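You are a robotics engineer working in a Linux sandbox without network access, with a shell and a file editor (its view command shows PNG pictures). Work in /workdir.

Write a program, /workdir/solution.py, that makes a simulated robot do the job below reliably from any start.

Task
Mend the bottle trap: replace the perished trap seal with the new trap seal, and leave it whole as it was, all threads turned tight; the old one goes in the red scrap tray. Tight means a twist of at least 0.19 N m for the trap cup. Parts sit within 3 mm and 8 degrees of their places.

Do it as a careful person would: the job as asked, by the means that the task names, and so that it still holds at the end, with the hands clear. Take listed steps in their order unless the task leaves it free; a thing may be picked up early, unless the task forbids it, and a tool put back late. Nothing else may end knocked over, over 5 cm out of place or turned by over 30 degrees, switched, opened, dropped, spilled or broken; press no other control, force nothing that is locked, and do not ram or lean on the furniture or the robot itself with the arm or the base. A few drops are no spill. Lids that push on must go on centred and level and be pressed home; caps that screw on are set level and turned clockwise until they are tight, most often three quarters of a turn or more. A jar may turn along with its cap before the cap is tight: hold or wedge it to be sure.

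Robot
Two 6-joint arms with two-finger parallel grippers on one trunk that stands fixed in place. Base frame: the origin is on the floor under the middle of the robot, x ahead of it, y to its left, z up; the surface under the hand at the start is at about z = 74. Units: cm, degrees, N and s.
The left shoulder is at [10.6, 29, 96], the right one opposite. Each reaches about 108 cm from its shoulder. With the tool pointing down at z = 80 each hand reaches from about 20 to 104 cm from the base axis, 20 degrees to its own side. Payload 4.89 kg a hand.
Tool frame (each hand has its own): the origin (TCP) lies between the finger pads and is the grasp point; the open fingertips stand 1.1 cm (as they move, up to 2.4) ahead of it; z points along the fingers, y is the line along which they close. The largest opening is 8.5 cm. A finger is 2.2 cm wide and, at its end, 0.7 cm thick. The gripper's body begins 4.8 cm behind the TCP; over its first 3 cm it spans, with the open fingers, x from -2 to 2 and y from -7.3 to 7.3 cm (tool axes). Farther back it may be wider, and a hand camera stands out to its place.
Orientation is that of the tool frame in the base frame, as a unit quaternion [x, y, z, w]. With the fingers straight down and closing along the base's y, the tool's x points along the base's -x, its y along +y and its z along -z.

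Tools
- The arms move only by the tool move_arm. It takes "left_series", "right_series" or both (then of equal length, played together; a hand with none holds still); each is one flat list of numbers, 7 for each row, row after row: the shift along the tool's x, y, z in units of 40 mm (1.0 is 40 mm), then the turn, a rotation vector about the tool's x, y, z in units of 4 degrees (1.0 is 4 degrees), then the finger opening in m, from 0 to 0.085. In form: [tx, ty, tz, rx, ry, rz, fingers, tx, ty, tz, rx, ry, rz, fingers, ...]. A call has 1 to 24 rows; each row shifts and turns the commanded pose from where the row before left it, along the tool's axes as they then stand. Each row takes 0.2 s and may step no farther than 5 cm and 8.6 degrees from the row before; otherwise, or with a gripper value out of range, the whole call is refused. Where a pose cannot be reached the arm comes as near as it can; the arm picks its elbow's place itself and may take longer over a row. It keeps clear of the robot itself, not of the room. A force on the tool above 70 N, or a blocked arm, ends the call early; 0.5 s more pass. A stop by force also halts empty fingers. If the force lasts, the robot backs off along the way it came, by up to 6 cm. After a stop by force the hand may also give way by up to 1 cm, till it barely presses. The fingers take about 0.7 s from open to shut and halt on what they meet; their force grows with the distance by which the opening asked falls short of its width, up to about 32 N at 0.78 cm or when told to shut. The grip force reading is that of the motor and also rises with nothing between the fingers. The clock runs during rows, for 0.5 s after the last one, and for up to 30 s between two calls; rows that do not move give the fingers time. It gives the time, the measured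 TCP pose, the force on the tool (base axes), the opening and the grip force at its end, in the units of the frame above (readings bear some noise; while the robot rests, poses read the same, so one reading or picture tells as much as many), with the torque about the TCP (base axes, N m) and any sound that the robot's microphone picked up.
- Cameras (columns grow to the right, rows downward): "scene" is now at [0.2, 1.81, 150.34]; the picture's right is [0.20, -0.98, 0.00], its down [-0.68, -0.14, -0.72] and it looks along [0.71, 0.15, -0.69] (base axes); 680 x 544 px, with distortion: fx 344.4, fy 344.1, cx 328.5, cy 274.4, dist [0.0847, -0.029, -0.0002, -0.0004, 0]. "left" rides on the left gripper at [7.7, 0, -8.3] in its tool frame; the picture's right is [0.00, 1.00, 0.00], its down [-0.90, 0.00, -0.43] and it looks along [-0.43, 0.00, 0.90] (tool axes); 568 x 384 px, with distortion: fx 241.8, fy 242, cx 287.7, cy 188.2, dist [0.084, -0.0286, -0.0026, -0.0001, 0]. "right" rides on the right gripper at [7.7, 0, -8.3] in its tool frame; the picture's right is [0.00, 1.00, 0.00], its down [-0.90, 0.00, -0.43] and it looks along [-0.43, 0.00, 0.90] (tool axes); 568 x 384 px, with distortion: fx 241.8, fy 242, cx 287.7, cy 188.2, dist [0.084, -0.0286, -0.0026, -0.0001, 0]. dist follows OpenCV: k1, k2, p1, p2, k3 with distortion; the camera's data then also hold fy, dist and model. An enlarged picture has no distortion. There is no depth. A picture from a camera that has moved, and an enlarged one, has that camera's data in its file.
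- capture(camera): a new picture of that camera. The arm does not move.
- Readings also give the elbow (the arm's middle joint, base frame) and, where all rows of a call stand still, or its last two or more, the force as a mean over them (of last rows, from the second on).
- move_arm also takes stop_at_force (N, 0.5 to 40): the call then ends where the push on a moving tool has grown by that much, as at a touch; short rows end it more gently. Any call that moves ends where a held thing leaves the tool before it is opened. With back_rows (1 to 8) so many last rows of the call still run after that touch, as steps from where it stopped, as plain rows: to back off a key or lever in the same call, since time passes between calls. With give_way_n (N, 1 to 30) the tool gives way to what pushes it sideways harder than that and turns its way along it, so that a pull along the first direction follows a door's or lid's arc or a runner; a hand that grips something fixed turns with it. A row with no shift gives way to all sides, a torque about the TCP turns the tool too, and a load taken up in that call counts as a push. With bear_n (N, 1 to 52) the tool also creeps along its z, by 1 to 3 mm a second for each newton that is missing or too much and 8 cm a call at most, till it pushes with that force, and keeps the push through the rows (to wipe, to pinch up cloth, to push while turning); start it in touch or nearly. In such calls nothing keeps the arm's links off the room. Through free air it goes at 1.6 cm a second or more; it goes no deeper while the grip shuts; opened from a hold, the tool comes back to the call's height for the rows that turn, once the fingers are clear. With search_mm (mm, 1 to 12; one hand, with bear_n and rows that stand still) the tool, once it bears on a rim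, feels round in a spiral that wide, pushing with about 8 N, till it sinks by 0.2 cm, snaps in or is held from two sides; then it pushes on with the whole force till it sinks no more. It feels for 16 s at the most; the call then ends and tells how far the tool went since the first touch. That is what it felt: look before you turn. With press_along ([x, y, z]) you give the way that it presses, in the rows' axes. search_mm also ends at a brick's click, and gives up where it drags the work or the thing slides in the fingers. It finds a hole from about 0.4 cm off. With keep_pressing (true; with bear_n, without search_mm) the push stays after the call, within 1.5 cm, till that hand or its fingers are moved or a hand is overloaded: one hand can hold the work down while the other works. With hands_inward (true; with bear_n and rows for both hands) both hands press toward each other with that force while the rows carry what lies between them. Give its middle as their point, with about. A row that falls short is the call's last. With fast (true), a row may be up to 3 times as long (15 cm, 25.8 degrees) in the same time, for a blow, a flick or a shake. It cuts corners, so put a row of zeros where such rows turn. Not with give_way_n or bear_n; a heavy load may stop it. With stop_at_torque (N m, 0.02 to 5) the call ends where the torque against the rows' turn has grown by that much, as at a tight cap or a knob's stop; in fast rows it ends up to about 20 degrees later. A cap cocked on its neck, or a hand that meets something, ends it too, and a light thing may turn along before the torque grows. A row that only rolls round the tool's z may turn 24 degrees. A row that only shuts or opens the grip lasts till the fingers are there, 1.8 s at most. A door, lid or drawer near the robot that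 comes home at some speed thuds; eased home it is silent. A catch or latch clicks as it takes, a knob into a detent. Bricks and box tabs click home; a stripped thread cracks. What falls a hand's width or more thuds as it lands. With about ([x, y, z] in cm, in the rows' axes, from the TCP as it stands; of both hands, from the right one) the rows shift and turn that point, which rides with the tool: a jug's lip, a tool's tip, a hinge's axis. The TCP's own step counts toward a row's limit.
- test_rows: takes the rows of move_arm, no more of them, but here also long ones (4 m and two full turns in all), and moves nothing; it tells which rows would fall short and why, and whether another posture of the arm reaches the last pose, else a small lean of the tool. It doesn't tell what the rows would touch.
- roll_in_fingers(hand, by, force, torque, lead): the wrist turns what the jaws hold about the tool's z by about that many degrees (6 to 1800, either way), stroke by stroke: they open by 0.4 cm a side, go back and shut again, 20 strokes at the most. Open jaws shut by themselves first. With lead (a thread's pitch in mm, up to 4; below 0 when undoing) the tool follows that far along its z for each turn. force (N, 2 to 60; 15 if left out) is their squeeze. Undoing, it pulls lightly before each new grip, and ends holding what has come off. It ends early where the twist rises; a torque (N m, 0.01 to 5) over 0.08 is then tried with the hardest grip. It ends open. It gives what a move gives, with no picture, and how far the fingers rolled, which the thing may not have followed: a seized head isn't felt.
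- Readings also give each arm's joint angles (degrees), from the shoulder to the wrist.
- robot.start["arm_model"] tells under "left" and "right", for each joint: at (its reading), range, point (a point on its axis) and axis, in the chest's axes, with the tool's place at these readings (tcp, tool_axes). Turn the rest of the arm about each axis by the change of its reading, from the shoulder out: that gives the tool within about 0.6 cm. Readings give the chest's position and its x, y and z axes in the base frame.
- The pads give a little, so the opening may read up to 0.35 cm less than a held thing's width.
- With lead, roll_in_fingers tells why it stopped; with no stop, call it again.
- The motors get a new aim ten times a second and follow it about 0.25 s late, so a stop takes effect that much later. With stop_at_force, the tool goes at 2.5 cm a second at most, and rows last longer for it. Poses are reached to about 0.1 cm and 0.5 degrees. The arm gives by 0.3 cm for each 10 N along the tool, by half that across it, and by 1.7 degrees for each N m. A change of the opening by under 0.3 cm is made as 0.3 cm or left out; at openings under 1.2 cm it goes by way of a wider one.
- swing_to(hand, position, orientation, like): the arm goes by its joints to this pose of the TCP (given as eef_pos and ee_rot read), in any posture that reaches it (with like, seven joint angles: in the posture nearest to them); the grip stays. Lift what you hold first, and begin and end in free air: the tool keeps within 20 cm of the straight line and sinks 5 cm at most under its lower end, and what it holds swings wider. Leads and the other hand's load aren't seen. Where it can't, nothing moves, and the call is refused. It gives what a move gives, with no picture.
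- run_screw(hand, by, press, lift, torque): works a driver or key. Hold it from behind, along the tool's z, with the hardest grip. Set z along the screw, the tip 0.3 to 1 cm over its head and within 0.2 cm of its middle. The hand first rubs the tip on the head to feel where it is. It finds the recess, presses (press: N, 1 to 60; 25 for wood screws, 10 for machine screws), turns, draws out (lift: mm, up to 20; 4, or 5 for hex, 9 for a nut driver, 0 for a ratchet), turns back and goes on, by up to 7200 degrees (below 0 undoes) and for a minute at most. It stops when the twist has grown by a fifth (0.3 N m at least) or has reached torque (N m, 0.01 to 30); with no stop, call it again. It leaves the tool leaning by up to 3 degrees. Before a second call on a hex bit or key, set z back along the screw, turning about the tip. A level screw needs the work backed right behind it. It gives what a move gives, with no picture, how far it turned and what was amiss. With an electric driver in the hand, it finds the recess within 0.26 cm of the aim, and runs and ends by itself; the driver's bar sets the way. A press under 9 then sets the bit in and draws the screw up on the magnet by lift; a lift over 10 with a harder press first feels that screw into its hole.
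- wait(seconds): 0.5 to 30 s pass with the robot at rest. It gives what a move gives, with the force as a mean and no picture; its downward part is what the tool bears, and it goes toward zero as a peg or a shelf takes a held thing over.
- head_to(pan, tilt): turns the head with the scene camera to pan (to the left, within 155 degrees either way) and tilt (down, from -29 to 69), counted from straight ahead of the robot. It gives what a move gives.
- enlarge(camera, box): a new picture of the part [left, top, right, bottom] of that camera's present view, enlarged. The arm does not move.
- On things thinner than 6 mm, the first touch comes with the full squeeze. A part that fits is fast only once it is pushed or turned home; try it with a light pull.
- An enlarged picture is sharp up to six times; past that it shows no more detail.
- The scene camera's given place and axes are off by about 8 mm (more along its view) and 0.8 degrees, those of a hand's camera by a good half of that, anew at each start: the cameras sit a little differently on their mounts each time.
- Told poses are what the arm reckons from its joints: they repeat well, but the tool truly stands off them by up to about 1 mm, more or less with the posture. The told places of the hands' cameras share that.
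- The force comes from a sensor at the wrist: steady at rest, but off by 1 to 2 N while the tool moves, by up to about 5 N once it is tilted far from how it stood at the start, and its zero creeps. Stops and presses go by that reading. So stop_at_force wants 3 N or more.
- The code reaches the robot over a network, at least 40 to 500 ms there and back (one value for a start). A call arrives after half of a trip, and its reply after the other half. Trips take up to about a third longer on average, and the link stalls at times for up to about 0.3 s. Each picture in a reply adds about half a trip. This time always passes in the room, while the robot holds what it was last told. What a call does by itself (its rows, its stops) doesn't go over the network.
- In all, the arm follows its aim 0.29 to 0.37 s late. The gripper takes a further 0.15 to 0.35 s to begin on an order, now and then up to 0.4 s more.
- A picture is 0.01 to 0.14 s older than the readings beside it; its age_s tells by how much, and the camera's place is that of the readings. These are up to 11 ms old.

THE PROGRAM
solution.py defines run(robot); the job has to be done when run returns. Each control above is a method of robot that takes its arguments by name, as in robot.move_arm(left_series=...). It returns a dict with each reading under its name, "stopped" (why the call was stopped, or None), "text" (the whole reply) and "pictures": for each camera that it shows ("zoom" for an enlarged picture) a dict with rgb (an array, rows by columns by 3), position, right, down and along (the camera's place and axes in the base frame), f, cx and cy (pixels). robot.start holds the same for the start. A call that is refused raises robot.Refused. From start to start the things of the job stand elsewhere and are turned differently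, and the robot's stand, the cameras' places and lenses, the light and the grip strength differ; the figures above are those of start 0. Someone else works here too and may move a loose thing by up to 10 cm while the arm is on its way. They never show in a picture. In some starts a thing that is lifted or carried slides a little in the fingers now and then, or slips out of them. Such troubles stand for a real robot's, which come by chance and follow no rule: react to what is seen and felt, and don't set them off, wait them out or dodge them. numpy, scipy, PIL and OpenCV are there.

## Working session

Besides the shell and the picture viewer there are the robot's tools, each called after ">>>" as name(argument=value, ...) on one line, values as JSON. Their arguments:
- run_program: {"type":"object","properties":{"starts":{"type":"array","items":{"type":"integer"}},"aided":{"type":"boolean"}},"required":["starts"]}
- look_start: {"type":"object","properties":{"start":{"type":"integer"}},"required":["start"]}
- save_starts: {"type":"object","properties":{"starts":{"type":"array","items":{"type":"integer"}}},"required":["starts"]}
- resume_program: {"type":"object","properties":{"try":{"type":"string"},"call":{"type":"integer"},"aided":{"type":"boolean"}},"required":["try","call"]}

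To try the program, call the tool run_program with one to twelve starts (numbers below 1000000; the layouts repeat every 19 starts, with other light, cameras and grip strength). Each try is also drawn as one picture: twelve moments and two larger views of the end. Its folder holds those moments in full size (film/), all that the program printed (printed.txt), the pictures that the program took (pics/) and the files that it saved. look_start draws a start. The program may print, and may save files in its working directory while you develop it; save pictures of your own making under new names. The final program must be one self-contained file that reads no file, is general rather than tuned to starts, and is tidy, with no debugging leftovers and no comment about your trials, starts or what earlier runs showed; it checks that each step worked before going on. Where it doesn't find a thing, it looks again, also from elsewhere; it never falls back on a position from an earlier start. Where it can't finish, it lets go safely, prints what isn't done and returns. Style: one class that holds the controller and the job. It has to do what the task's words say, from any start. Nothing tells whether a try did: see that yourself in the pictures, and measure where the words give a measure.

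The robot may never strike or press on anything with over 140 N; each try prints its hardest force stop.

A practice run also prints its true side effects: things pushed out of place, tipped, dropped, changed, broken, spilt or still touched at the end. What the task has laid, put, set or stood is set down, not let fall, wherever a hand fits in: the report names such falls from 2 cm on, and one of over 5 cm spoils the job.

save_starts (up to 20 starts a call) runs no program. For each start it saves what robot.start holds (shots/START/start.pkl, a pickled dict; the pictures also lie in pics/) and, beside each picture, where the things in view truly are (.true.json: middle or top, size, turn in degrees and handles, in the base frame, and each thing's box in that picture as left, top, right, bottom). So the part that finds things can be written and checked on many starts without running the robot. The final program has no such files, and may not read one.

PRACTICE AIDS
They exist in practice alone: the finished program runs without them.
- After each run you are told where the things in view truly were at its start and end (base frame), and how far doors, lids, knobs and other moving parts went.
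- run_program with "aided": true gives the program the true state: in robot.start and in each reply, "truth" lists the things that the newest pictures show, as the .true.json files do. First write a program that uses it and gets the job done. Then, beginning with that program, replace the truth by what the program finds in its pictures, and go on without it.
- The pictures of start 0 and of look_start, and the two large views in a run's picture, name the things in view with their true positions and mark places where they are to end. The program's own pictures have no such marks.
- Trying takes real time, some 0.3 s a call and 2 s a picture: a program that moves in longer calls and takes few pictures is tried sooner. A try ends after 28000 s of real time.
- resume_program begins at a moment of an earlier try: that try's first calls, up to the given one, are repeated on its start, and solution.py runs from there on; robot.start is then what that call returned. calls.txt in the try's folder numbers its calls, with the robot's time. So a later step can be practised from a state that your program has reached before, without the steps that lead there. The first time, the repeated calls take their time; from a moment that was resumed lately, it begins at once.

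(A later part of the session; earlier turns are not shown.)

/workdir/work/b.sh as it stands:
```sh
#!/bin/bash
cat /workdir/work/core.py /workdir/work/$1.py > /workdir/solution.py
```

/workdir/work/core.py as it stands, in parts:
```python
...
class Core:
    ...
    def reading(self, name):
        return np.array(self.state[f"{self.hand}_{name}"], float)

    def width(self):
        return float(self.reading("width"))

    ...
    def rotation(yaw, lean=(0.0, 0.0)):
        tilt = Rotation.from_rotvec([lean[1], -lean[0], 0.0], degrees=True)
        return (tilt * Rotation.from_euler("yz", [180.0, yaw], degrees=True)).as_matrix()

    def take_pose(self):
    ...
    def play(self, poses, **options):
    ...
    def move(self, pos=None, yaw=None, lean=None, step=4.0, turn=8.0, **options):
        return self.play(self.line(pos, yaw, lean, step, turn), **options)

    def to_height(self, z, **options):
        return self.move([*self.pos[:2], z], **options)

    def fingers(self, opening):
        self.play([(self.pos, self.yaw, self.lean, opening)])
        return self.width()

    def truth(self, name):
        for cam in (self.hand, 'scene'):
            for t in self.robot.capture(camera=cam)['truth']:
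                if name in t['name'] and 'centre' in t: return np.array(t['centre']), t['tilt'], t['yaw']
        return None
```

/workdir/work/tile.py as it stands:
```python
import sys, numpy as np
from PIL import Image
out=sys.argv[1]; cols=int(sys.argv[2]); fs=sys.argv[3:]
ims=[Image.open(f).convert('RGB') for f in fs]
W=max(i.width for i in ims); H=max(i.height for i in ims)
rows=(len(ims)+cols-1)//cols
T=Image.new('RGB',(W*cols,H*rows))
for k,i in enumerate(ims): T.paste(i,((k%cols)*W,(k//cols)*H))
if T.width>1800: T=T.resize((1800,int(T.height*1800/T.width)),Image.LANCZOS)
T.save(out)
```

>>> resume_program(try="021_start5", call=57, aided=true)

```text
start 5: the program ran to its end; ended at 240 s after 84 calls; force stops 0; side effects: none; picture: runs/032_start5/film.png
truly, at the start (base frame, cm): new trap seal middle [72.7, -1.3, 74.4], turned 137.0 degrees; trap cup middle [63.5, 10.0, 84.7], turned -90.0 degrees; red scrap tray top [66.5, -17.0, 74.4], turned -90.0 degrees; scrap tray middle [66.5, -17.0, 75.2], turned -90.0 degrees
truly, at the end (base frame, cm): new trap seal middle [72.7, -1.3, 74.4], turned 137.0 degrees; hair sieve middle [61.5, 26.9, 75.9], turned -90.0 degrees; trap cup middle [49.4, 22.0, 77.3], turned -12.0 degrees; perished trap seal middle [63.5, 9.9, 85.3], turned -90.0 degrees; red scrap tray top [66.5, -17.0, 74.4], turned -90.0 degrees; scrap tray middle [66.5, -17.0, 75.2], turned -90.0 degrees; leaflet middle [93.5, 18.0, 87.3], turned -94.0 degrees
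3.5 [86.7, 88.3] lift z86.2 t0 in [0.  0.  2.1] F0 w3.41 | push z86.2 t0 in [0.  0.  1.2] F1 w3.36
3.5 [88.4] lift z86.2 t0 in [-0.  -0.   2.2] F0 w3.65 | push z86.2 t0 in [-0.   0.   1.4] F1 w3.53
3.5 [88.9, 88.3] lift z86.2 t0 in [-0.1  0.   2.2] F3 w3.55 | push z86.2 t0 in [-0.   0.   1.1] F2 w3.55
3.5 [89.5, 88.3] lift z86.2 t0 in [0.  0.  2.2] F0 w3.48 | push z86.2 t0 in [ 0.1 -0.   1.3] F2 w3.48
3.5 [86.7, 88.3] lift z86.2 t0 in [-0.   0.   2.2] F-0 w3.60 | push z86.2 t0 in [ 0.1 -0.   1.1] F4 w3.65
3.5 [88.4] lift z86.2 t0 in [ 0.1 -0.   2.3] F0 w3.60 | push z86.2 t0 in [0.1 0.  1.1] F4 w3.65
3.5 [88.9, 88.3] lift z86.2 t0 in [0.  0.  2.2] F2 w3.65 | push z86.2 t1 in [-0.   0.   1.1] F3 w3.55
3.5 [89.5, 88.3] lift z86.2 t0 in [0.1 0.  2.2] F0 w3.65 | push z86.2 t0 in [-0.   0.   1.1] F4 w3.60
3.5 [86.7, 88.3] lift z86.2 t0 in [0.  0.  2.1] F0 w3.65 | push z86.2 t1 in [-0.   0.   1.1] F2 w3.55
  reset z85.3 t21 in [-0.  0.  2.] F0 w6.00
```

>>> resume_program(try="021_start2", call=52, aided=true)

```text
start 2: the program ran to its end; ended at 105 s after 12 calls; force stops 0; side effects: none; picture: runs/033_start2/film.png
truly, at the start (base frame, cm): new trap seal middle [55.0, -7.4, 74.4], turned -87.0 degrees; trap cup middle [63.5, 10.0, 84.7], turned -90.0 degrees; red scrap tray top [66.5, -17.0, 74.4], turned -90.0 degrees; scrap tray middle [66.5, -17.0, 75.2], turned -90.0 degrees
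truly, at the end (base frame, cm): new trap seal middle [55.0, -7.4, 74.4], turned -87.0 degrees; hair sieve middle [61.6, 26.9, 75.9], turned -90.0 degrees; trap cup middle [49.5, 22.0, 77.3], turned -179.0 degrees; perished trap seal middle [63.5, 9.8, 85.4], turned -87.0 degrees; red scrap tray top [66.5, -17.0, 74.4], turned -90.0 degrees; leaflet middle [87.9, 12.5, 87.3], turned -79.0 degrees; scrap tray middle [66.5, -17.0, 75.2], turned -90.0 degrees
3.5 [86.7, 88.3] lift z86.0 t5 in [ 0.  -0.1  2. ] F-9 w4.08 | push z86.0 t8 in [ 0.  -0.1  1.8] F9 w3.71
  reset z85.4 t26 in [ 0.  -0.   2.3] F0 w6.00
```

```bash
cd /workdir/work; cat > x6.py <<'EOF'
def run(robot):
    d = Core(robot, 'left'); d.opening = 6.0; d.show = lambda *a: None
    C = np.round(d.pos[:2]*2)/2
    d.move([*C, 93], 0, (0,0))
    def rel(tag=None):
        t = d.truth('perished'); R = d.rotation(d.yaw, d.lean)
        s = '%s z%.1f t%d %s F%.0f w%.2f' % (tag, t[0][2], t[1], np.round(t[0][:2]-C,1), d.reading('force')[2], d.width())
        return t, s
    for e, g1 in VAR:
        d.fingers(6); d.move([*C, 85.05], step=3); d.fingers(3.5)
        out = []
        d.play([(np.array([*C, z]), 0, d.lean, 3.5) for z in (89.5, 88.3)]); t, s = rel('lift'); out.append(s)
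        if t[0][2] > 85.5:
            d.move([*C, 87.5], step=0.4); d.move([*C, 88.3]); d.move([*(C+e), 88.3]); d.move([*(C+e), 87.2], step=0.4); out.append(rel('rim')[1])
            d.fingers(g1); out.append(rel('open')[1])
            d.move([*C, 85.1], step=0.5, stop_at_force=8); out.append(rel('low')[1])
        d.fingers(6); t, s = rel('reset')
        print(e, g1, ' | '.join(out), s)
        if abs(t[0][2]-83.2) > 0.1:
            d.move([*C, 90]); d.fingers(3.7); d.to_height(85.9, step=0.5, stop_at_force=15); t, s = rel('   press'); print(s, d.pos); d.to_height(90)
            if abs(t[0][2]-83.2) > 0.1: break
VAR = [((0,0),4.75), ((0,0),4.55), ((0.15,0),4.75), ((0.15,0),4.55), ((-0.25,0),4.75), ((-0.25,0),4.55), ((0,0.12),4.75), ((0,0.12),4.55), ((0.4,0),4.75), ((0.4,0),4.55)]
EOF
./b.sh x6
```

```text
(no output)
```

>>> resume_program(try="021_start5", call=57, aided=true)

```text
start 5: the program ran to its end; ended at 196 s after 54 calls; force stops 0; side effects: none; picture: runs/034_start5/film.png
truly, at the start (base frame, cm): new trap seal middle [72.7, -1.3, 74.4], turned 137.0 degrees; trap cup middle [63.5, 10.0, 84.7], turned -90.0 degrees; red scrap tray top [66.5, -17.0, 74.4], turned -90.0 degrees; scrap tray middle [66.5, -17.0, 75.2], turned -90.0 degrees
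truly, at the end (base frame, cm): new trap seal middle [72.7, -1.3, 74.4], turned 137.0 degrees; hair sieve middle [61.5, 26.9, 75.9], turned -90.0 degrees; trap cup middle [49.4, 22.0, 77.3], turned -12.0 degrees; perished trap seal middle [63.7, 10.0, 85.5], turned -88.0 degrees; red scrap tray top [66.5, -17.0, 74.4], turned -90.0 degrees; scrap tray middle [66.5, -17.0, 75.2], turned -90.0 degrees; leaflet middle [93.5, 18.0, 87.3], turned -94.0 degrees
(0, 0) 4.75 lift z86.2 t0 [0. 0.] F3 w3.65 | rim z86.2 t0 [0. 0.] F4 w3.55 | open z83.2 t0 [0.1 0. ] F0 w4.73 | low z83.2 t0 [0.1 0. ] F1 w4.73 reset z83.2 t0 [0.1 0. ] F1 w6.00
(0, 0) 4.55 lift z86.2 t0 [0. 0.] F3 w3.53 | rim z86.2 t0 [0. 0.] F6 w3.41 | open z83.2 t0 [0. 0.] F1 w4.51 | low z83.4 t5 [ 0.  -0.1] F2 w4.56 reset z83.2 t0 [0. 0.] F1 w6.05
(0.15, 0) 4.75 lift z86.2 t0 [0. 0.] F3 w3.67 | rim z86.2 t1 [0.2 0. ] F4 w3.60 | open z85.5 t28 [0.2 0. ] F1 w4.80 | low z85.5 t28 [0.2 0. ] F0 w4.80 reset z85.5 t28 [0.2 0. ] F0 w6.00
   press z85.5 t28 [0.2 0. ] F3 w3.72 [63.5  10.   88.62]
```

>>> resume_program(try="021_start2", call=52, aided=true)

```text
start 2: the program ran to its end; ended at 119 s after 38 calls; force stops 0; side effects: none; picture: runs/035_start2/film.png
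truly, at the start (base frame, cm): new trap seal middle [55.0, -7.4, 74.4], turned -87.0 degrees; trap cup middle [63.5, 10.0, 84.7], turned -90.0 degrees; red scrap tray top [66.5, -17.0, 74.4], turned -90.0 degrees; scrap tray middle [66.5, -17.0, 75.2], turned -90.0 degrees
truly, at the end (base frame, cm): new trap seal middle [55.0, -7.4, 74.4], turned -87.0 degrees; hair sieve middle [61.6, 26.9, 75.9], turned -90.0 degrees; trap cup middle [49.5, 22.0, 77.3], turned -179.0 degrees; perished trap seal middle [63.6, 9.7, 85.5], turned -92.0 degrees; red scrap tray top [66.5, -17.0, 74.4], turned -90.0 degrees; leaflet middle [87.9, 12.5, 87.3], turned -79.0 degrees; scrap tray middle [66.5, -17.0, 75.2], turned -90.0 degrees
(0, 0) 4.75 lift z86.2 t0 [-0.1  0. ] F2 w3.55 | rim z86.2 t0 [0. 0.] F3 w3.60 | open z83.2 t0 [0.1 0. ] F0 w4.80 | low z83.2 t0 [0.1 0. ] F1 w4.80 reset z83.2 t0 [0.1 0. ] F1 w6.00
(0, 0) 4.55 lift z86.2 t0 [ 0.  -0.1] F1 w3.60 | rim z86.2 t1 [ 0.  -0.1] F4 w3.60 | open z85.5 t26 [ 0.  -0.2] F0 w4.61 | low z85.4 t28 [ 0.  -0.2] F1 w4.61 reset z85.5 t28 [ 0.  -0.2] F0 w6.00
   press z85.5 t30 [ 0.1 -0.2] F-1 w3.71 [63.5  10.   87.99]
```

```bash
cd /workdir/work; cat > x7.py <<'EOF'
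def run(robot):
    d = Core(robot, 'left'); d.opening = 6.0
    C = np.round(d.pos[:2]*2)/2
    d.move([*C, 93], 0, (0,0))
    def rel(tag, name='perished'):
        t = d.truth(name); R = d.rotation(d.yaw, d.lean); print(tag, 'ring', t[0], t[1], 'in tool', np.round(R.T@(t[0]-d.reading('eef_pos')),2), 'z', d.reading('eef_pos')[2], 'F', d.reading('force'), d.width(), d.reading('finger_force')); return t
    d.move([*C, 85.05], step=3); d.fingers(3.5)
    d.play([(np.array([*C, z]), 0, d.lean, 3.5) for z in (89.5, 88.3)])
    d.move([*C, 87.3], step=0.4); rel('deep')
    d.to_height(91); d.fingers(2.8); rel('firm')
    T = C+[3,-27]
    d.move([*T, 91]); rel('tray'); d.to_height(78); d.to_height(76, step=0.4, stop_at_force=4); rel('down'); d.fingers(5.5); d.to_height(85); rel('left')
    N = d.truth('new')[0][:2]
    d.move([N[0], N[1]+1.82, 85]); d.fingers(3.0); d.to_height(78); d.to_height(76.88, step=0.5); d.fingers(0); rel('wall', 'new')
    d.to_height(80); rel('lift', 'new')
    robot.enlarge(camera='left', box=[142,170,426,362])
    d.to_height(90.5); d.move([C[0], C[1]+1.82, 90.5]); rel('over', 'new')
    robot.enlarge(camera='left', box=[142,170,426,362])
EOF
./b.sh x7
```

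```text
(no output)
```

>>> resume_program(try="021_start2", call=52, aided=true)

```text
start 2: the program ran to its end; ended at 116 s after 31 calls; force stops 0; side effects: hk seal new is still touched; picture: runs/036_start2/film.png
truly, at the start (base frame, cm): new trap seal middle [55.0, -7.4, 74.4], turned -87.0 degrees; trap cup middle [63.5, 10.0, 84.7], turned -90.0 degrees; red scrap tray top [66.5, -17.0, 74.4], turned -90.0 degrees; scrap tray middle [66.5, -17.0, 75.2], turned -90.0 degrees
truly, at the end (base frame, cm): new trap seal middle [63.5, 9.8, 88.1], turned -88.0 degrees; hair sieve middle [61.6, 26.9, 75.9], turned -90.0 degrees; trap cup middle [49.5, 22.0, 77.3], turned -179.0 degrees; perished trap seal middle [66.4, -17.1, 74.8], turned -90.0 degrees; red scrap tray top [66.5, -17.0, 74.4], turned -90.0 degrees; leaflet middle [87.9, 12.5, 87.3], turned -79.0 degrees; scrap tray middle [66.5, -17.0, 75.2], turned -90.0 degrees
deep ring [63.5  9.9 86.1] 2 in tool [ 0.05 -0.05  1.42] z 87.52 F [-0.9 -3.1  4. ] 3.65 3.1
    t 94.2 p [63.45, 10.09, 91.02] cmd [63.5 10.  91. ] yaw 0.0 F [-0.6, -0.2, -0.5] Tz -0.01 w 3.6 1.8  row 1 (left hand): the held thing left the tool; the commanded pose is now the measured one 
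firm ring [63.4 10.  88.7] 0 in tool [ 0.08 -0.09  2.31] z 91.01 F [-0.6 -0.3 -0.1] 2.96 5.7
tray ring [ 66.4 -17.1  88.6] 0 in tool [ 0.15 -0.08  2.43] z 91.03 F [-0.8  0.2 -0.1] 2.96 5.6
down ring [ 66.4 -17.1  74.8] 0 in tool [ 0.11 -0.05  2.32] z 77.12 F [-0.6  0.2  0.2] 2.96 6.5
left ring [ 66.4 -17.1  74.8] 0 in tool [ 0.22 -0.08 10.22] z 85.02 F [-0.4  0.1  0. ] 5.52 0.1
wall ring [55.  -7.5 74.5] 0 in tool [ 0.04 -1.85  2.4 ] z 76.9 F [-0.7 -0.2  0.2] 1.04 28.8
lift ring [55.  -7.5 77.7] 0 in tool [ 0.06 -1.84  2.42] z 80.12 F [-0.6  0.  -0.2] 1.04 28.6
over ring [63.5  9.8 88.1] 0 in tool [ 0.07 -1.92  2.43] z 90.53 F [-0.9  0.4  0.2] 1.04 28.6
```

```bash
cd /workdir/runs; ls 036_start2/pics; tail -4 036_start2/calls.txt; python3 ../work/tile.py ../work/t.png 2 $(ls 036_start2/pics/*zoom.png) $(ls 036_start2/pics/*left.png | tail -2)
```

```text
067_left.json
067_left.png
074_left.json
074_left.png
077_left.json
077_left.png
079_left.json
079_left.png
083_left.json
083_left.png
086_left.json
086_left.png
087_left.json
087_left.png
094_left.json
094_left.png
097_left.json
097_left.png
098_zoom.json
098_zoom.png
101_left.json
101_left.png
102_zoom.json
102_zoom.png
80 112.9 s move_arm
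81 115.4 s move_arm
82 115.4 s capture
83 115.5 s enlarge
```

View /workdir/work/t.png

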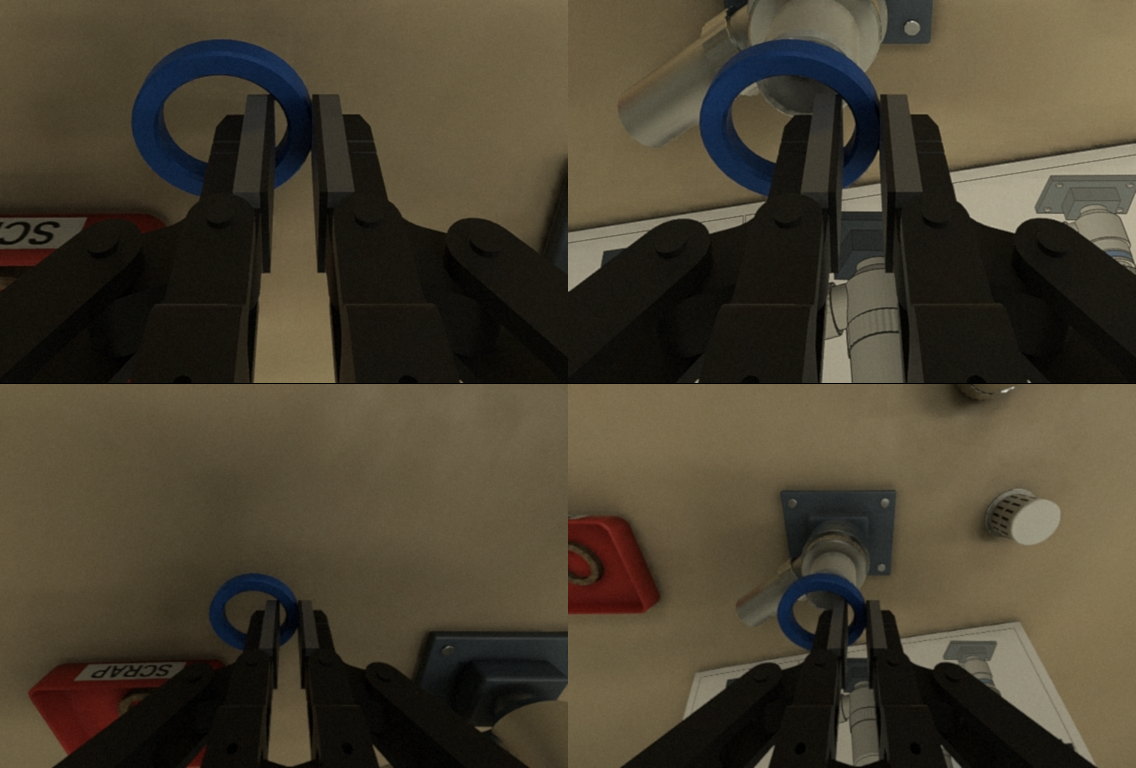

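```bash
cd /workdir/work; cat > x8.py <<'EOF'
def run(robot):
    d = Core(robot, 'left'); d.opening = 0.0; d.show = lambda *a: None
    C = np.array([63.5, 10]); H = C+[0.05,1.87]
    d.move([*H, 89.3], 0, (0,0))
    def rel(tag, name='new'):
        t = d.truth(name); R = d.rotation(d.yaw, d.lean); print(tag, 'ring', t[0], t[1], 'in tool', np.round(R.T@(t[0]-d.reading('eef_pos')),2), 'p', d.reading('eef_pos'), 'F', d.reading('force'), d.width()); return t
    for e in [(0,0),(0.1,0),(0.2,0),(0.3,0),(-0.2,0),(0,0.1),(0,0.2),(0,-0.1),(0,-0.2),(0,-0.3)]:
        d.move([*(H+e), 89.1]); s = d.to_height(88.0, step=0.15, stop_at_force=3); rel(str(e)+str(bool(s)))
        d.to_height(89.1)
    for e in [(0.3,0),(0,-0.35),(-0.25,0.25)]:
        d.move([*(H+e), 88.9])
        r = robot.move_arm(left_series=[0,0,0,0,0,0,0], bear_n=5, search_mm=5); d.state = r; d.take_pose()
        print(r['stopped'], [x for x in r['text'].split('\n') if not x.startswith(('left_','right_','chest','head pan','stopped'))]); rel('search '+str(e))
        d.to_height(89.1)
EOF
./b.sh x8
```

```text
(no output)
```

>>> resume_program(try="036_start2", call=81, aided=true)

```text
start 2: the program ran to its end; ended at 185 s after 53 calls; force stops 0; side effects: hk seal new is still touched; picture: runs/037_start2/film.png
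truly, at the start (base frame, cm): new trap seal middle [55.0, -7.4, 74.4], turned -87.0 degrees; trap cup middle [63.5, 10.0, 84.7], turned -90.0 degrees; red scrap tray top [66.5, -17.0, 74.4], turned -90.0 degrees; scrap tray middle [66.5, -17.0, 75.2], turned -90.0 degrees
truly, at the end (base frame, cm): new trap seal middle [63.6, 10.0, 86.7], turned -79.0 degrees; hair sieve middle [61.6, 26.9, 75.9], turned -90.0 degrees; trap cup middle [49.5, 22.0, 77.3], turned -179.0 degrees; perished trap seal middle [66.4, -17.1, 74.8], turned -90.0 degrees; red scrap tray top [66.5, -17.0, 74.4], turned -90.0 degrees; leaflet middle [87.9, 12.5, 87.3], turned -79.0 degrees; scrap tray middle [66.5, -17.0, 75.2], turned -90.0 degrees
(0, 0)True ring [63.5 10.1 85.8] 1 in tool [ 0.08 -1.84  2.47] p [63.58 11.94 88.27] F [-0.6 -0.1  1.1] 1.04
(0.1, 0)True ring [63.6 10.1 85.9] 1 in tool [ 0.03 -1.85  2.47] p [63.63 11.95 88.37] F [-1.6 -0.1 -0.4] 1.04
(0.2, 0)True ring [63.7 10.1 86.1] 1 in tool [ 0.04 -1.83  2.4 ] p [63.74 11.93 88.5 ] F [-0.8  0.2  0.2] 0.99
(0.3, 0)True ring [63.8 10.1 86.1] 2 in tool [ 0.02 -1.85  2.47] p [63.82 11.95 88.57] F [-0.5  0.1  0.6] 0.99
(-0.2, 0)True ring [63.4 10.1 86. ] 2 in tool [ 0.04 -1.86  2.51] p [63.44 11.96 88.51] F [ 0.1 -0.4  1.2] 0.99
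(0, 0.1)True ring [63.6 10.1 86. ] 2 in tool [-0.02 -1.93  2.47] p [63.58 12.03 88.47] F [-0.9 -0.6  0.9] 0.99
(0, 0.2)True ring [63.6 10.2 86.1] 2 in tool [ 0.   -1.89  2.43] p [63.6  12.09 88.53] F [-0.5 -0.4 -0.1] 0.99
(0, -0.1)True ring [63.6  9.9 86. ] 2 in tool [-0.03 -1.92  2.39] p [63.57 11.82 88.39] F [-1.1  0.3  0.2] 0.99
(0, -0.2)True ring [63.5  9.8 86.1] 2 in tool [ 0.07 -1.9   2.41] p [63.57 11.7  88.51] F [-0.8  0.4  0.3] 0.99
(0, -0.3)True ring [63.5  9.7 86.2] 2 in tool [ 0.03 -1.9   2.41] p [63.53 11.6  88.61] F [-0.6  0.2  0.5] 0.99
stopped in row 1 (left hand): it sank and bears again, or is held from two sides; the commanded pose is now the measured one ['t: 162.9', "left joints allow a turn about the tool's z of: [180.0, -160.0]", 'the left tool went since the first touch: [-0.33, -0.02, -0.31]']
search (0.3, 0) ring [63.4 10.  85.8] 3 in tool [ 0.02 -1.88  2.5 ] p [63.51 11.9  88.28] F [ 0.8 -0.1 -0.2] 0.99
stopped in row 1 (left hand): it sank and bears again, or is held from two sides; the commanded pose is now the measured one ['t: 173.1', "left joints allow a turn about the tool's z of: [190.0, -160.0]", 'the left tool went since the first touch: [0.14, 0.43, -0.42]']
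search (0, -0.35) ring [63.6 10.  85.9] 3 in tool [-0.01 -1.88  2.39] p [63.65 11.9  88.27] F [-1.8  0.6  1.4] 0.99
stopped in row 1 (left hand): it sank and bears again, or is held from two sides; the commanded pose is now the measured one ['t: 183.8', "left joints allow a turn about the tool's z of: [190.0, -160.0]", 'the left tool went since the first touch: [0.17, -0.15, -0.26]']
search (-0.25, 0.25) ring [63.6 10.  85.9] 3 in tool [-0.02 -1.88  2.4 ] p [63.59 11.93 88.26] F [-0.9  0.8  0.7] 0.99
```

```bash
cd /workdir/work; cat > x9.py <<'EOF'
def run(robot):
    d = Core(robot, 'left'); d.opening = 0.0; d.show = lambda *a: None
    rng = np.random.default_rng(int(robot.start['t']*10))
    C = np.array([63.5, 10]); H = C+[0.0,1.85]
    def rel(tag, name='new'):
        t = d.truth(name); R = d.rotation(d.yaw, d.lean)
        return t, '%s z%.1f t%d in %s tcp %.2f w%.2f' % (tag, t[0][2], t[1], np.round(R.T@(t[0]-d.reading('eef_pos')),2), d.reading('eef_pos')[2], d.width())
    def go(*a, **k):
        while d.move(*a, **k): pass
    for k in range(8):
        out = []
        go([*(H+rng.normal(0,0.1,2)), 90.5], 0, (0,0)); go([*d.pos[:2], 88.9])
        r = robot.move_arm(left_series=[0,0,0,0,0,0,0], bear_n=5, search_mm=5); d.state = r; d.take_pose(); out.append(rel('search')[1])
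        d.fingers(2.2); out.append(rel('open')[1])
        go([*d.pos[:2], 90]); go([*C, 90]); d.fingers(3.7); d.to_height(85.3, step=0.5, stop_at_force=12); t, s = rel('press'); out.append(s)
        print(' | '.join(out)); out = []
        if abs(t[0][2]-83.2) > 0.1: break
        go([*C, 87]); d.fingers(6)
        E = C+rng.normal(0,0.04,2)
        go([*E, 85.05], step=3); d.fingers(3.5)
        d.play([(np.array([*E, z]), 0, d.lean, 3.5) for z in (89.5, 88.3)]); out.append(rel('lift')[1])
        d.move([*E, 87.5], step=0.4); out.append(rel('deep')[1])
        go([*E, 90]); go([52, 0, 90]); go([52, 0, 77.5]); d.to_height(76, step=0.4, stop_at_force=4); t, s = rel('table'); out.append(s); d.fingers(5.5); go([52,0,80])
        N = d.truth('new')[0][:2]+rng.normal(0,0.15,2)
        go([N[0], N[1]+1.82, 80]); d.fingers(3.0); go([*d.pos[:2], 76.88], step=1); d.fingers(0); go([*d.pos[:2], 90.5]); t, s = rel('wall'); out.append(s)
        print('    ', ' | '.join(out))
        if t[0][2] < 86: break
EOF
./b.sh x9
```

```text
(no output)
```

>>> resume_program(try="036_start2", call=81, aided=true)

```text
start 2: the program ran to its end; ended at 304 s after 165 calls; force stops 0; side effects: none; picture: runs/038_start2/film.png
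truly, at the start (base frame, cm): new trap seal middle [55.0, -7.4, 74.4], turned -87.0 degrees; trap cup middle [63.5, 10.0, 84.7], turned -90.0 degrees; red scrap tray top [66.5, -17.0, 74.4], turned -90.0 degrees; scrap tray middle [66.5, -17.0, 75.2], turned -90.0 degrees
truly, at the end (base frame, cm): new trap seal middle [49.8, 14.8, 74.4], turned -95.0 degrees; hair sieve middle [61.6, 26.9, 75.9], turned -90.0 degrees; trap cup middle [49.5, 24.2, 77.3], turned 176.0 degrees; perished trap seal middle [66.4, -17.1, 74.8], turned -90.0 degrees; red scrap tray top [66.5, -17.0, 74.4], turned -90.0 degrees; leaflet middle [87.9, 12.5, 87.3], turned -79.0 degrees; scrap tray middle [66.5, -17.0, 75.2], turned -90.0 degrees
search z85.8 t1 in [ 0.06 -1.87  2.49] tcp 88.29 w1.04 | open z83.2 t0 in [ 0.24 -1.77  5.09] tcp 88.29 w2.24 | press z83.2 t0 in [0.11 0.15 2.69] tcp 85.89 w3.76
     lift z86.2 t0 in [-0.01 -0.06  2.24] tcp 88.44 w3.55 | deep z86.2 t0 in [ 0.01 -0.09  2.04] tcp 88.24 w3.55 | table z74.5 t0 in [ 0.06 -0.06  1.92] tcp 76.42 w3.55 | wall z88.1 t0 in [ 0.08 -1.85  2.41] tcp 90.51 w1.04
search z85.8 t0 in [ 0.14 -1.85  2.46] tcp 88.26 w1.04 | open z83.2 t0 in [ 0.14 -1.85  5.06] tcp 88.26 w2.24 | press z83.2 t0 in [-0.01  0.1   2.7 ] tcp 85.90 w3.71
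     lift z86.2 t1 in [ 0.   -0.05  2.15] tcp 88.35 w3.60 | deep z86.1 t3 in [-0.09 -0.09  1.52] tcp 87.62 w3.68 | table z74.7 t1 in [-0.04 -0.1   1.65] tcp 76.35 w3.60 | wall z88.0 t1 in [ 0.07 -1.87  2.46] tcp 90.46 w0.96
search z85.9 t3 in [ 0.03 -1.91  2.39] tcp 88.27 w0.96 | open z83.2 t0 in [ 0.12 -1.89  5.09] tcp 88.27 w2.21 | press z83.2 t0 in [-0.03  0.04  2.72] tcp 85.92 w3.68
     lift z86.2 t0 in [ 0.   -0.06  2.19] tcp 88.39 w3.60 | deep z86.2 t2 in [ 0.05 -0.03  1.52] tcp 87.72 w3.65 | table z74.5 t1 in [ 0.   -0.06  1.87] tcp 76.37 w3.60 | wall z88.0 t0 in [ 0.08 -1.85  2.5 ] tcp 90.49 w0.96
search z85.8 t0 in [ 0.04 -1.84  2.47] tcp 88.27 w0.96 | open z83.2 t0 in [ 0.22 -1.84  5.07] tcp 88.26 w2.16 | press z83.2 t0 in [ 0.1  -0.03  2.72] tcp 85.92 w3.68
     lift z86.2 t0 in [ 0.05 -0.03  2.12] tcp 88.32 w3.55 | deep z86.2 t0 in [ 0.08 -0.12  1.36] tcp 87.56 w3.52 | table z75.0 t0 in [ 0.06 -0.07  1.36] tcp 76.36 w3.55 | wall z88.0 t1 in [ 0.02 -1.83  2.47] tcp 90.47 w0.96
search z85.8 t1 in [ 0.02 -1.9   2.48] tcp 88.26 w0.96 | open z83.2 t0 in [ 0.22 -1.87  5.08] tcp 88.26 w2.21 | press z83.2 t0 in [0.07 0.03 2.72] tcp 85.92 w3.68
     lift z86.2 t1 in [ 0.02 -0.08  2.18] tcp 88.38 w3.60 | deep z86.2 t1 in [ 0.02 -0.07  2.17] tcp 88.37 w3.55 | table z74.4 t0 in [ 2.16 14.83  1.87] tcp 76.38 w3.47 | wall z74.4 t0 in [ 0.04 -2.03 16.12] tcp 90.50 w0.00
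```

```bash
cd /workdir/work; sed -n 81,100p ../runs/038_start2/calls.txt | tr '\n' ';'; cat > x10.py <<'EOF'
def run(robot):
    d = Core(robot, 'left'); d.opening = 3.7
    C = np.array([63.5, 10])
    def rel(tag, name):
        t = d.truth(name); R = d.rotation(d.yaw, d.lean)
        print('%s %s t%d y%d in %s tcp %s w%.2f' % (tag, t[0], t[1], t[2], np.round(R.T@(t[0]-d.reading('eef_pos')),2), d.reading('eef_pos'), d.width()), d.reading('force'), d.reading('torque')); return t
    def go(*a, **k):
        while d.move(*a, **k): pass
    go([*C, 93], 0, (0,0)); d.fingers(6)
    Q = np.array([61.6, 26.9]); go([*Q, 93]); go([*Q, 76.9]); d.fingers(3.0); rel('grip', 'sieve'); go([*Q, 92]); go([*C, 92]); go([*C, 89.5]); rel('over', 'sieve')
    d.to_height(85.5, step=0.4, stop_at_force=4); rel('on', 'sieve'); d.fingers(6); go([*C, 93]); rel('left', 'sieve')
    P = np.array([49.5, 22.0]); d.fingers(7.5); go([*P, 93]); go([*P, 78.2]); d.fingers(0); rel('grip', 'cup'); go([*P, 95.5]); go([*C, 95.5], 90); go([*C, 93]); rel('over', 'cup')
    d.to_height(85.5, step=0.4, stop_at_force=4); rel('on', 'cup')
    for k in range(9):
        d.log = True
        s = d.move(d.pos-[0,0,0.15], -90, turn=15, stop_at_torque=0.12); d.log = False
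        rel('turn', 'cup')
        if s: break
        d.fingers(6.6); d.move(None, 90, turn=20); d.fingers(0)
    for k in range(8):
        s = d.move(None, d.yaw-2, turn=2); rel('more %.1f' % d.yaw, 'cup')
        if abs(d.reading('torque')[2]) > 0.4: break
    d.fingers(7); d.to_height(95)
EOF
./b.sh x10
```

```text
81 115.4 s move_arm;82 117.1 s move_arm;83 117.9 s move_arm;84 123.9 s move_arm;85 123.9 s capture;86 125.4 s move_arm;87 125.5 s capture;88 126.3 s move_arm;89 127.2 s move_arm;90 128.4 s move_arm;91 131.4 s move_arm;92 131.5 s capture;93 132.4 s move_arm;94 133.8 s move_arm;95 134.7 s move_arm;96 135.9 s move_arm;97 137.5 s move_arm;98 137.5 s capture;99 138.8 s move_arm;100 138.8 s capture;
```

>>> resume_program(try="038_start2", call=91, aided=true)

```text
start 2: the program ran to its end; ended at 234 s after 76 calls; force stops 0; side effects: none; picture: runs/039_start2/film.png
truly, at the start (base frame, cm): new trap seal middle [55.0, -7.4, 74.4], turned -87.0 degrees; trap cup middle [63.5, 10.0, 84.7], turned -90.0 degrees; red scrap tray top [66.5, -17.0, 74.4], turned -90.0 degrees; scrap tray middle [66.5, -17.0, 75.2], turned -90.0 degrees
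truly, at the end (base frame, cm): trap cup middle [63.5, 10.0, 84.8], turned -147.0 degrees; perished trap seal middle [66.4, -17.1, 74.8], turned -90.0 degrees; red scrap tray top [66.5, -17.0, 74.4], turned -90.0 degrees; leaflet middle [87.9, 12.5, 87.3], turned -79.0 degrees; scrap tray middle [66.5, -17.0, 75.2], turned -90.0 degrees
.7] [-0.05 -0.14  0.04]
    t 178.1 p [63.56, 10.09, 86.52] cmd [63.5  10.   86.31] yaw -90.0 F [2.9, 2.1, 0.1] Tz 0.04 w 5.41 28.8  
turn [63.5 10.  85.4] t0 y-89 in [-0.09 -0.06  1.12] tcp [63.56 10.09 86.52] w5.41 [2.9 2.1 0.1] [ 0.04 -0.06  0.04]
    t 187.4 p [63.55, 10.12, 86.43] cmd [63.5  10.   86.16] yaw -90.0 F [3.1, 2.4, 0.2] Tz 0.04 w 5.41 28.5  
turn [63.5 10.  85.2] t0 y91 in [-0.12 -0.05  1.23] tcp [63.55 10.12 86.43] w5.41 [3.1 2.4 0.2] [-0.05 -0.08  0.04]
    t 196.8 p [63.54, 10.12, 86.25] cmd [63.5  10.   86.01] yaw -90.0 F [3.6, 2.6, 0.2] Tz 0.05 w 5.41 28.7  
turn [63.5 10.  85.1] t0 y-89 in [-0.12 -0.04  1.15] tcp [63.54 10.12 86.25] w5.41 [3.6 2.6 0.2] [-0.05 -0.03  0.05]
    t 206.9 p [63.56, 10.11, 86.13] cmd [63.5  10.   85.86] yaw -90.0 F [2.3, 2.8, 0.3] Tz 0.05 w 5.41 28.8  
turn [63.5 10.  84.9] t0 y91 in [-0.11 -0.06  1.23] tcp [63.56 10.11 86.13] w5.41 [2.3 2.8 0.3] [-0.03 -0.14  0.05]
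    t 216.3 p [63.54, 10.11, 86.0] cmd [63.5  10.   85.71] yaw -90.0 F [3.3, 2.8, -0.1] Tz 0.05 w 5.41 28.3  
turn [63.5 10.  84.8] t0 y-89 in [-0.11 -0.04  1.2 ] tcp [63.54 10.11 86.  ] w5.41 [ 3.3  2.8 -0.1] [-0.07 -0.02  0.05]
    t 223.8 p [63.52, 10.03, 86.02] cmd [63.5  10.   85.56] yaw -90.0 F [-0.1, 0.0, 0.2] Tz -0.22 w 5.41 28.6  row 5 (left hand): the torque grew by the amount asked; the commanded pose is now the measured one 
turn [63.5 10.  84.8] t0 y-131 in [ 0.03 -0.    1.22] tcp [63.52 10.03 86.02] w5.41 [-0.1  0.   0.2] [-0.03 -0.12 -0.22]
more 45.6 [63.5 10.  84.8] t0 y-133 in [ 0.03 -0.    1.22] tcp [63.52 10.03 86.02] w5.41 [-0.8  0.1 -0.1] [-0.05 -0.13  0.24]
more 43.6 [63.5 10.  84.8] t0 y-135 in [ 0.03 -0.    1.22] tcp [63.52 10.03 86.02] w5.41 [-0.4  0.  -0.4] [-0.03 -0.05  0.26]
more 41.6 [63.5 10.  84.8] t0 y-137 in [ 0.03 -0.    1.22] tcp [63.52 10.03 86.02] w5.41 [-0.6  0.3 -0.4] [-0.07 -0.1   0.29]
more 39.6 [63.5 10.  84.8] t0 y-139 in [ 0.03 -0.02  1.21] tcp [63.51 10.04 86.01] w5.41 [-0.4  0.1 -0.2] [-0.04 -0.05  0.31]
more 37.6 [63.5 10.  84.8] t0 y-141 in [ 0.03 -0.02  1.21] tcp [63.51 10.04 86.01] w5.41 [-0.6  0.2 -0.3] [-0.06 -0.08  0.34]
more 35.6 [63.5 10.  84.8] t0 y-143 in [ 0.03 -0.02  1.21] tcp [63.51 10.04 86.01] w5.41 [-0.3 -0.1  0. ] [-0.02 -0.06  0.35]
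more 33.6 [63.5 10.  84.8] t0 y-145 in [ 0.03 -0.02  1.21] tcp [63.51 10.04 86.01] w5.41 [-0.7 -0.3 -0.5] [-0.01 -0.09  0.34]
more 31.6 [63.5 10.  84.8] t0 y-147 in [ 0.03 -0.02  1.21] tcp [63.51 10.04 86.01] w5.41 [-0.6 -0.3  0.2] [ 0.03 -0.08  0.35]
```

```bash
cd /workdir/work; head -12 ../runs/039_start2/printed.txt | cut -c1-220; grep -n "" ../runs/039_start2/calls.txt | sed -n 140,152p | tr '\n' ';'; cat > x11.py <<'EOF'
def run(robot):
    d = Core(robot, 'left'); d.opening = 0
    def rel(tag, name):
        t = d.truth(name)
        print(tag, t[0][2], t[2], d.reading('torque')[2], d.reading('force')[2], [x for x in d.state['text'].split('\n') if 'heard' in x]); return t
    rel('start', 'cup')
    for k in range(12):
        s = d.move(None, d.yaw+3, turn=3); rel('back %.1f' % d.yaw, 'cup')
    for k in range(30):
        s = d.move(None, d.yaw-4, turn=4); rel('more %.1f' % d.yaw, 'cup')
    d.fingers(7); d.to_height(95)
EOF
./b.sh x11
```

```text
grip [61.6 26.9 76. ] t0 y-90 in [-0.01 -0.06  0.81] tcp [61.59 26.96 76.81] w3.87 [-0.9  0.2  0.7] [-0.02 -0.15  0.  ]
over [63.4 10.  88.6] t0 y-90 in [ 0.01 -0.01  0.88] tcp [63.41 10.01 89.48] w3.87 [-1.   0.1  0.3] [ 0.   -0.15  0.  ]
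on [63.4 10.  85.6] t0 y-90 in [ 0.05 -0.02  0.81] tcp [63.45 10.02 86.41] w3.87 [-0.9  0.1  1.5] [-0.05 -0.14  0.02]
left [63.4 10.  85.5] t0 y-90 in [ 0.02 -0.05  7.49] tcp [63.42 10.05 92.99] w6.00 [-0.4  0.3 -0.4] [-0.04 -0.08 -0.02]
grip [49.5 22.  77.3] t0 y-179 in [-0.1   0.    0.89] tcp [49.4  22.   78.19] w5.41 [-0.4  0.2  0. ] [-0.02 -0.09  0.  ]
over [63.4 10.1 92.1] t0 y-89 in [-0.04  0.03  0.91] tcp [63.43 10.06 93.01] w5.41 [-0.4  0.  -0.9] [ 0.   -0.07  0.  ]
on [63.5 10.  85.7] t0 y-88 in [0.03 0.04 0.91] tcp [63.54 10.03 86.61] w5.41 [ 3.3 -1.3 -3.9] [-0.09 -0.27  0.  ]
    t 168.4 p [63.56, 10.13, 86.54] cmd [63.5  10.   86.46] yaw -90.0 F [3.2, 2.7, -2.7] Tz 0.04 w 5.41 29.1  
turn [63.5 10.  85.5] t0 y91 in [-0.13 -0.06  1.04] tcp [63.56 10.13 86.54] w5.41 [ 3.2  2.7 -2.7] [-0.05 -0.14  0.04]
    t 178.1 p [63.56, 10.09, 86.52] cmd [63.5  10.   86.31] yaw -90.0 F [2.9, 2.1, 0.1] Tz 0.04 w 5.41 28.8  
turn [63.5 10.  85.4] t0 y-89 in [-0.09 -0.06  1.12] tcp [63.56 10.09 86.52] w5.41 [2.9 2.1 0.1] [ 0.04 -0.06  0.04]
    t 187.4 p [63.55, 10.12, 86.43] cmd [63.5  10.   86.16] yaw -90.0 F [3.1, 2.4, 0.2] Tz 0.04 w 5.41 28.5  
140:140 208.8 s move_arm;141:141 211.3 s move_arm;142:142 213.3 s move_arm;143:143 216.3 s move_arm;144:144 216.4 s capture;145:145 218.1 s move_arm;146:146 220.6 s move_arm;147:147 222.4 s move_arm;148:148 223.8 s move_arm;149:149 223.9 s capture;150:150 224.8 s move_arm;151:151 224.8 s capture;152:152 225.7 s move_arm;
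```

```bash
cd /workdir/work; ./b.sh x11
```

```text
(no output)
```

>>> resume_program(try="039_start2", call=154, aided=true)

```text
start 2: the program ran to its end; ended at 265 s after 87 calls; force stops 0; side effects: none; picture: runs/040_start2/film.png
truly, at the start (base frame, cm): new trap seal middle [55.0, -7.4, 74.4], turned -87.0 degrees; trap cup middle [63.5, 10.0, 84.7], turned -90.0 degrees; red scrap tray top [66.5, -17.0, 74.4], turned -90.0 degrees; scrap tray middle [66.5, -17.0, 75.2], turned -90.0 degrees
truly, at the end (base frame, cm): new trap seal middle [63.4, 10.1, 83.2], turned -89.0 degrees; hair sieve middle [63.4, 10.0, 85.5], turned -90.0 degrees; trap cup middle [51.5, 20.1, 77.3], turned -156.0 degrees; perished trap seal middle [66.4, -17.1, 74.8], turned -90.0 degrees; red scrap tray top [66.5, -17.0, 74.4], turned -90.0 degrees; leaflet middle [87.9, 12.5, 87.3], turned -79.0 degrees; scrap tray middle [66.5, -17.0, 75.2], turned -90.0 degrees
start 77.3 -156.0 -0.01 0.3 []
back -158.4 77.3 -156.0 0.0 0.0 []
back -155.4 77.3 -156.0 0.0 -0.1 []
back -152.4 77.3 -156.0 0.01 0.2 []
back -149.4 77.3 -156.0 0.0 0.0 []
back -146.4 77.3 -156.0 0.0 -0.3 []
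back -143.4 77.3 -156.0 0.0 -0.6 []
back -140.4 77.3 -156.0 -0.01 0.1 []
back -137.4 77.3 -156.0 0.0 -0.4 []
back -134.4 77.3 -156.0 0.0 0.0 []
back -131.4 77.3 -156.0 0.0 -0.5 []
back -128.4 77.3 -156.0 0.0 -0.2 []
back -125.4 77.3 -156.0 0.0 0.1 []
more -129.4 77.3 -156.0 0.0 -0.3 []
more -133.4 77.3 -156.0 0.0 -0.6 []
more -137.4 77.3 -156.0 0.0 -0.6 []
more -141.4 77.3 -156.0 -0.01 0.4 []
more -145.4 77.3 -156.0 0.0 -0.2 []
more -149.4 77.3 -156.0 0.01 0.1 []
more -153.4 77.3 -156.0 0.0 -0.3 []
more -157.4 77.3 -156.0 0.0 -0.5 []
more -161.4 77.3 -156.0 0.0 -0.4 []
more -165.4 77.3 -156.0 -0.01 -0.3 []
more -169.4 77.3 -156.0 -0.01 -0.3 []
more -173.4 77.3 -156.0 0.0 -0.1 []
more -177.4 77.3 -156.0 -0.01 -0.2 []
more -181.4 77.3 -156.0 -0.01 -0.5 []
more -185.4 77.3 -156.0 0.0 -0.5 []
more -189.4 77.3 -156.0 0.0 -0.2 []
more -193.4 77.3 -156.0 0.0 -0.1 []
more -197.4 77.3 -156.0 -0.01 -0.5 []
more -201.4 77.3 -156.0 0.0 -0.5 []
more -205.4 77.3 -156.0 -0.01 -0.3 []
more -209.4 77.3 -156.0 0.0 -0.4 []
more -213.4 77.3 -156.0 -0.01 -0.4 []
more -217.4 77.3 -156.0 0.0 -0.3 []
more -221.4 77.3 -156.0 0.0 -0.4 []
more -225.4 77.3 -156.0 -0.01 -0.2 []
more -229.4 77.3 -156.0 -0.01 -0.2 []
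more -233.4 77.3 -156.0 0.0 -0.2 []
more -237.4 77.3 -156.0 0.0 -0.2 []
more -241.4 77.3 -156.0 0.0 0.1 []
more -245.4 77.3 -156.0 -0.01 0.3 []
```

```bash
cd /workdir; python3 work/tile.py work/t.png 4 $(for i in 0 1 3 4 6 8 9 11 12 14 17 18; do echo shots/$i/pics/000_scene.png; done); ls shots/0/pics; cat shots/0/pics/000_scene.true.json | head -c 1500
```

```text
000_left.json
000_left.png
000_left.true.json
000_right.json
000_right.png
000_right.true.json
000_scene.json
000_scene.png
000_scene.true.json
{"time_s": 0.0, "things": [{"name": "new trap seal", "centre": [79.0, 31.2, 74.4], "size": [4.7, 4.7, 0.8], "yaw": 6.0, "tilt": 0, "foot_top_z": [74.0, 74.8], "box": [278, 258, 293, 270]}, {"name": "trap cup", "centre": [78.5, 20.0, 84.7], "size": [5.7, 5.7, 6.6], "yaw": -90.0, "tilt": 0, "foot_top_z": [81.4, 88.0], "box": [309, 231, 327, 259]}, {"name": "red scrap tray", "top": [81.5, -7.0, 74.4], "size": [12.4, 9.4], "yaw": -90.0}]}
```

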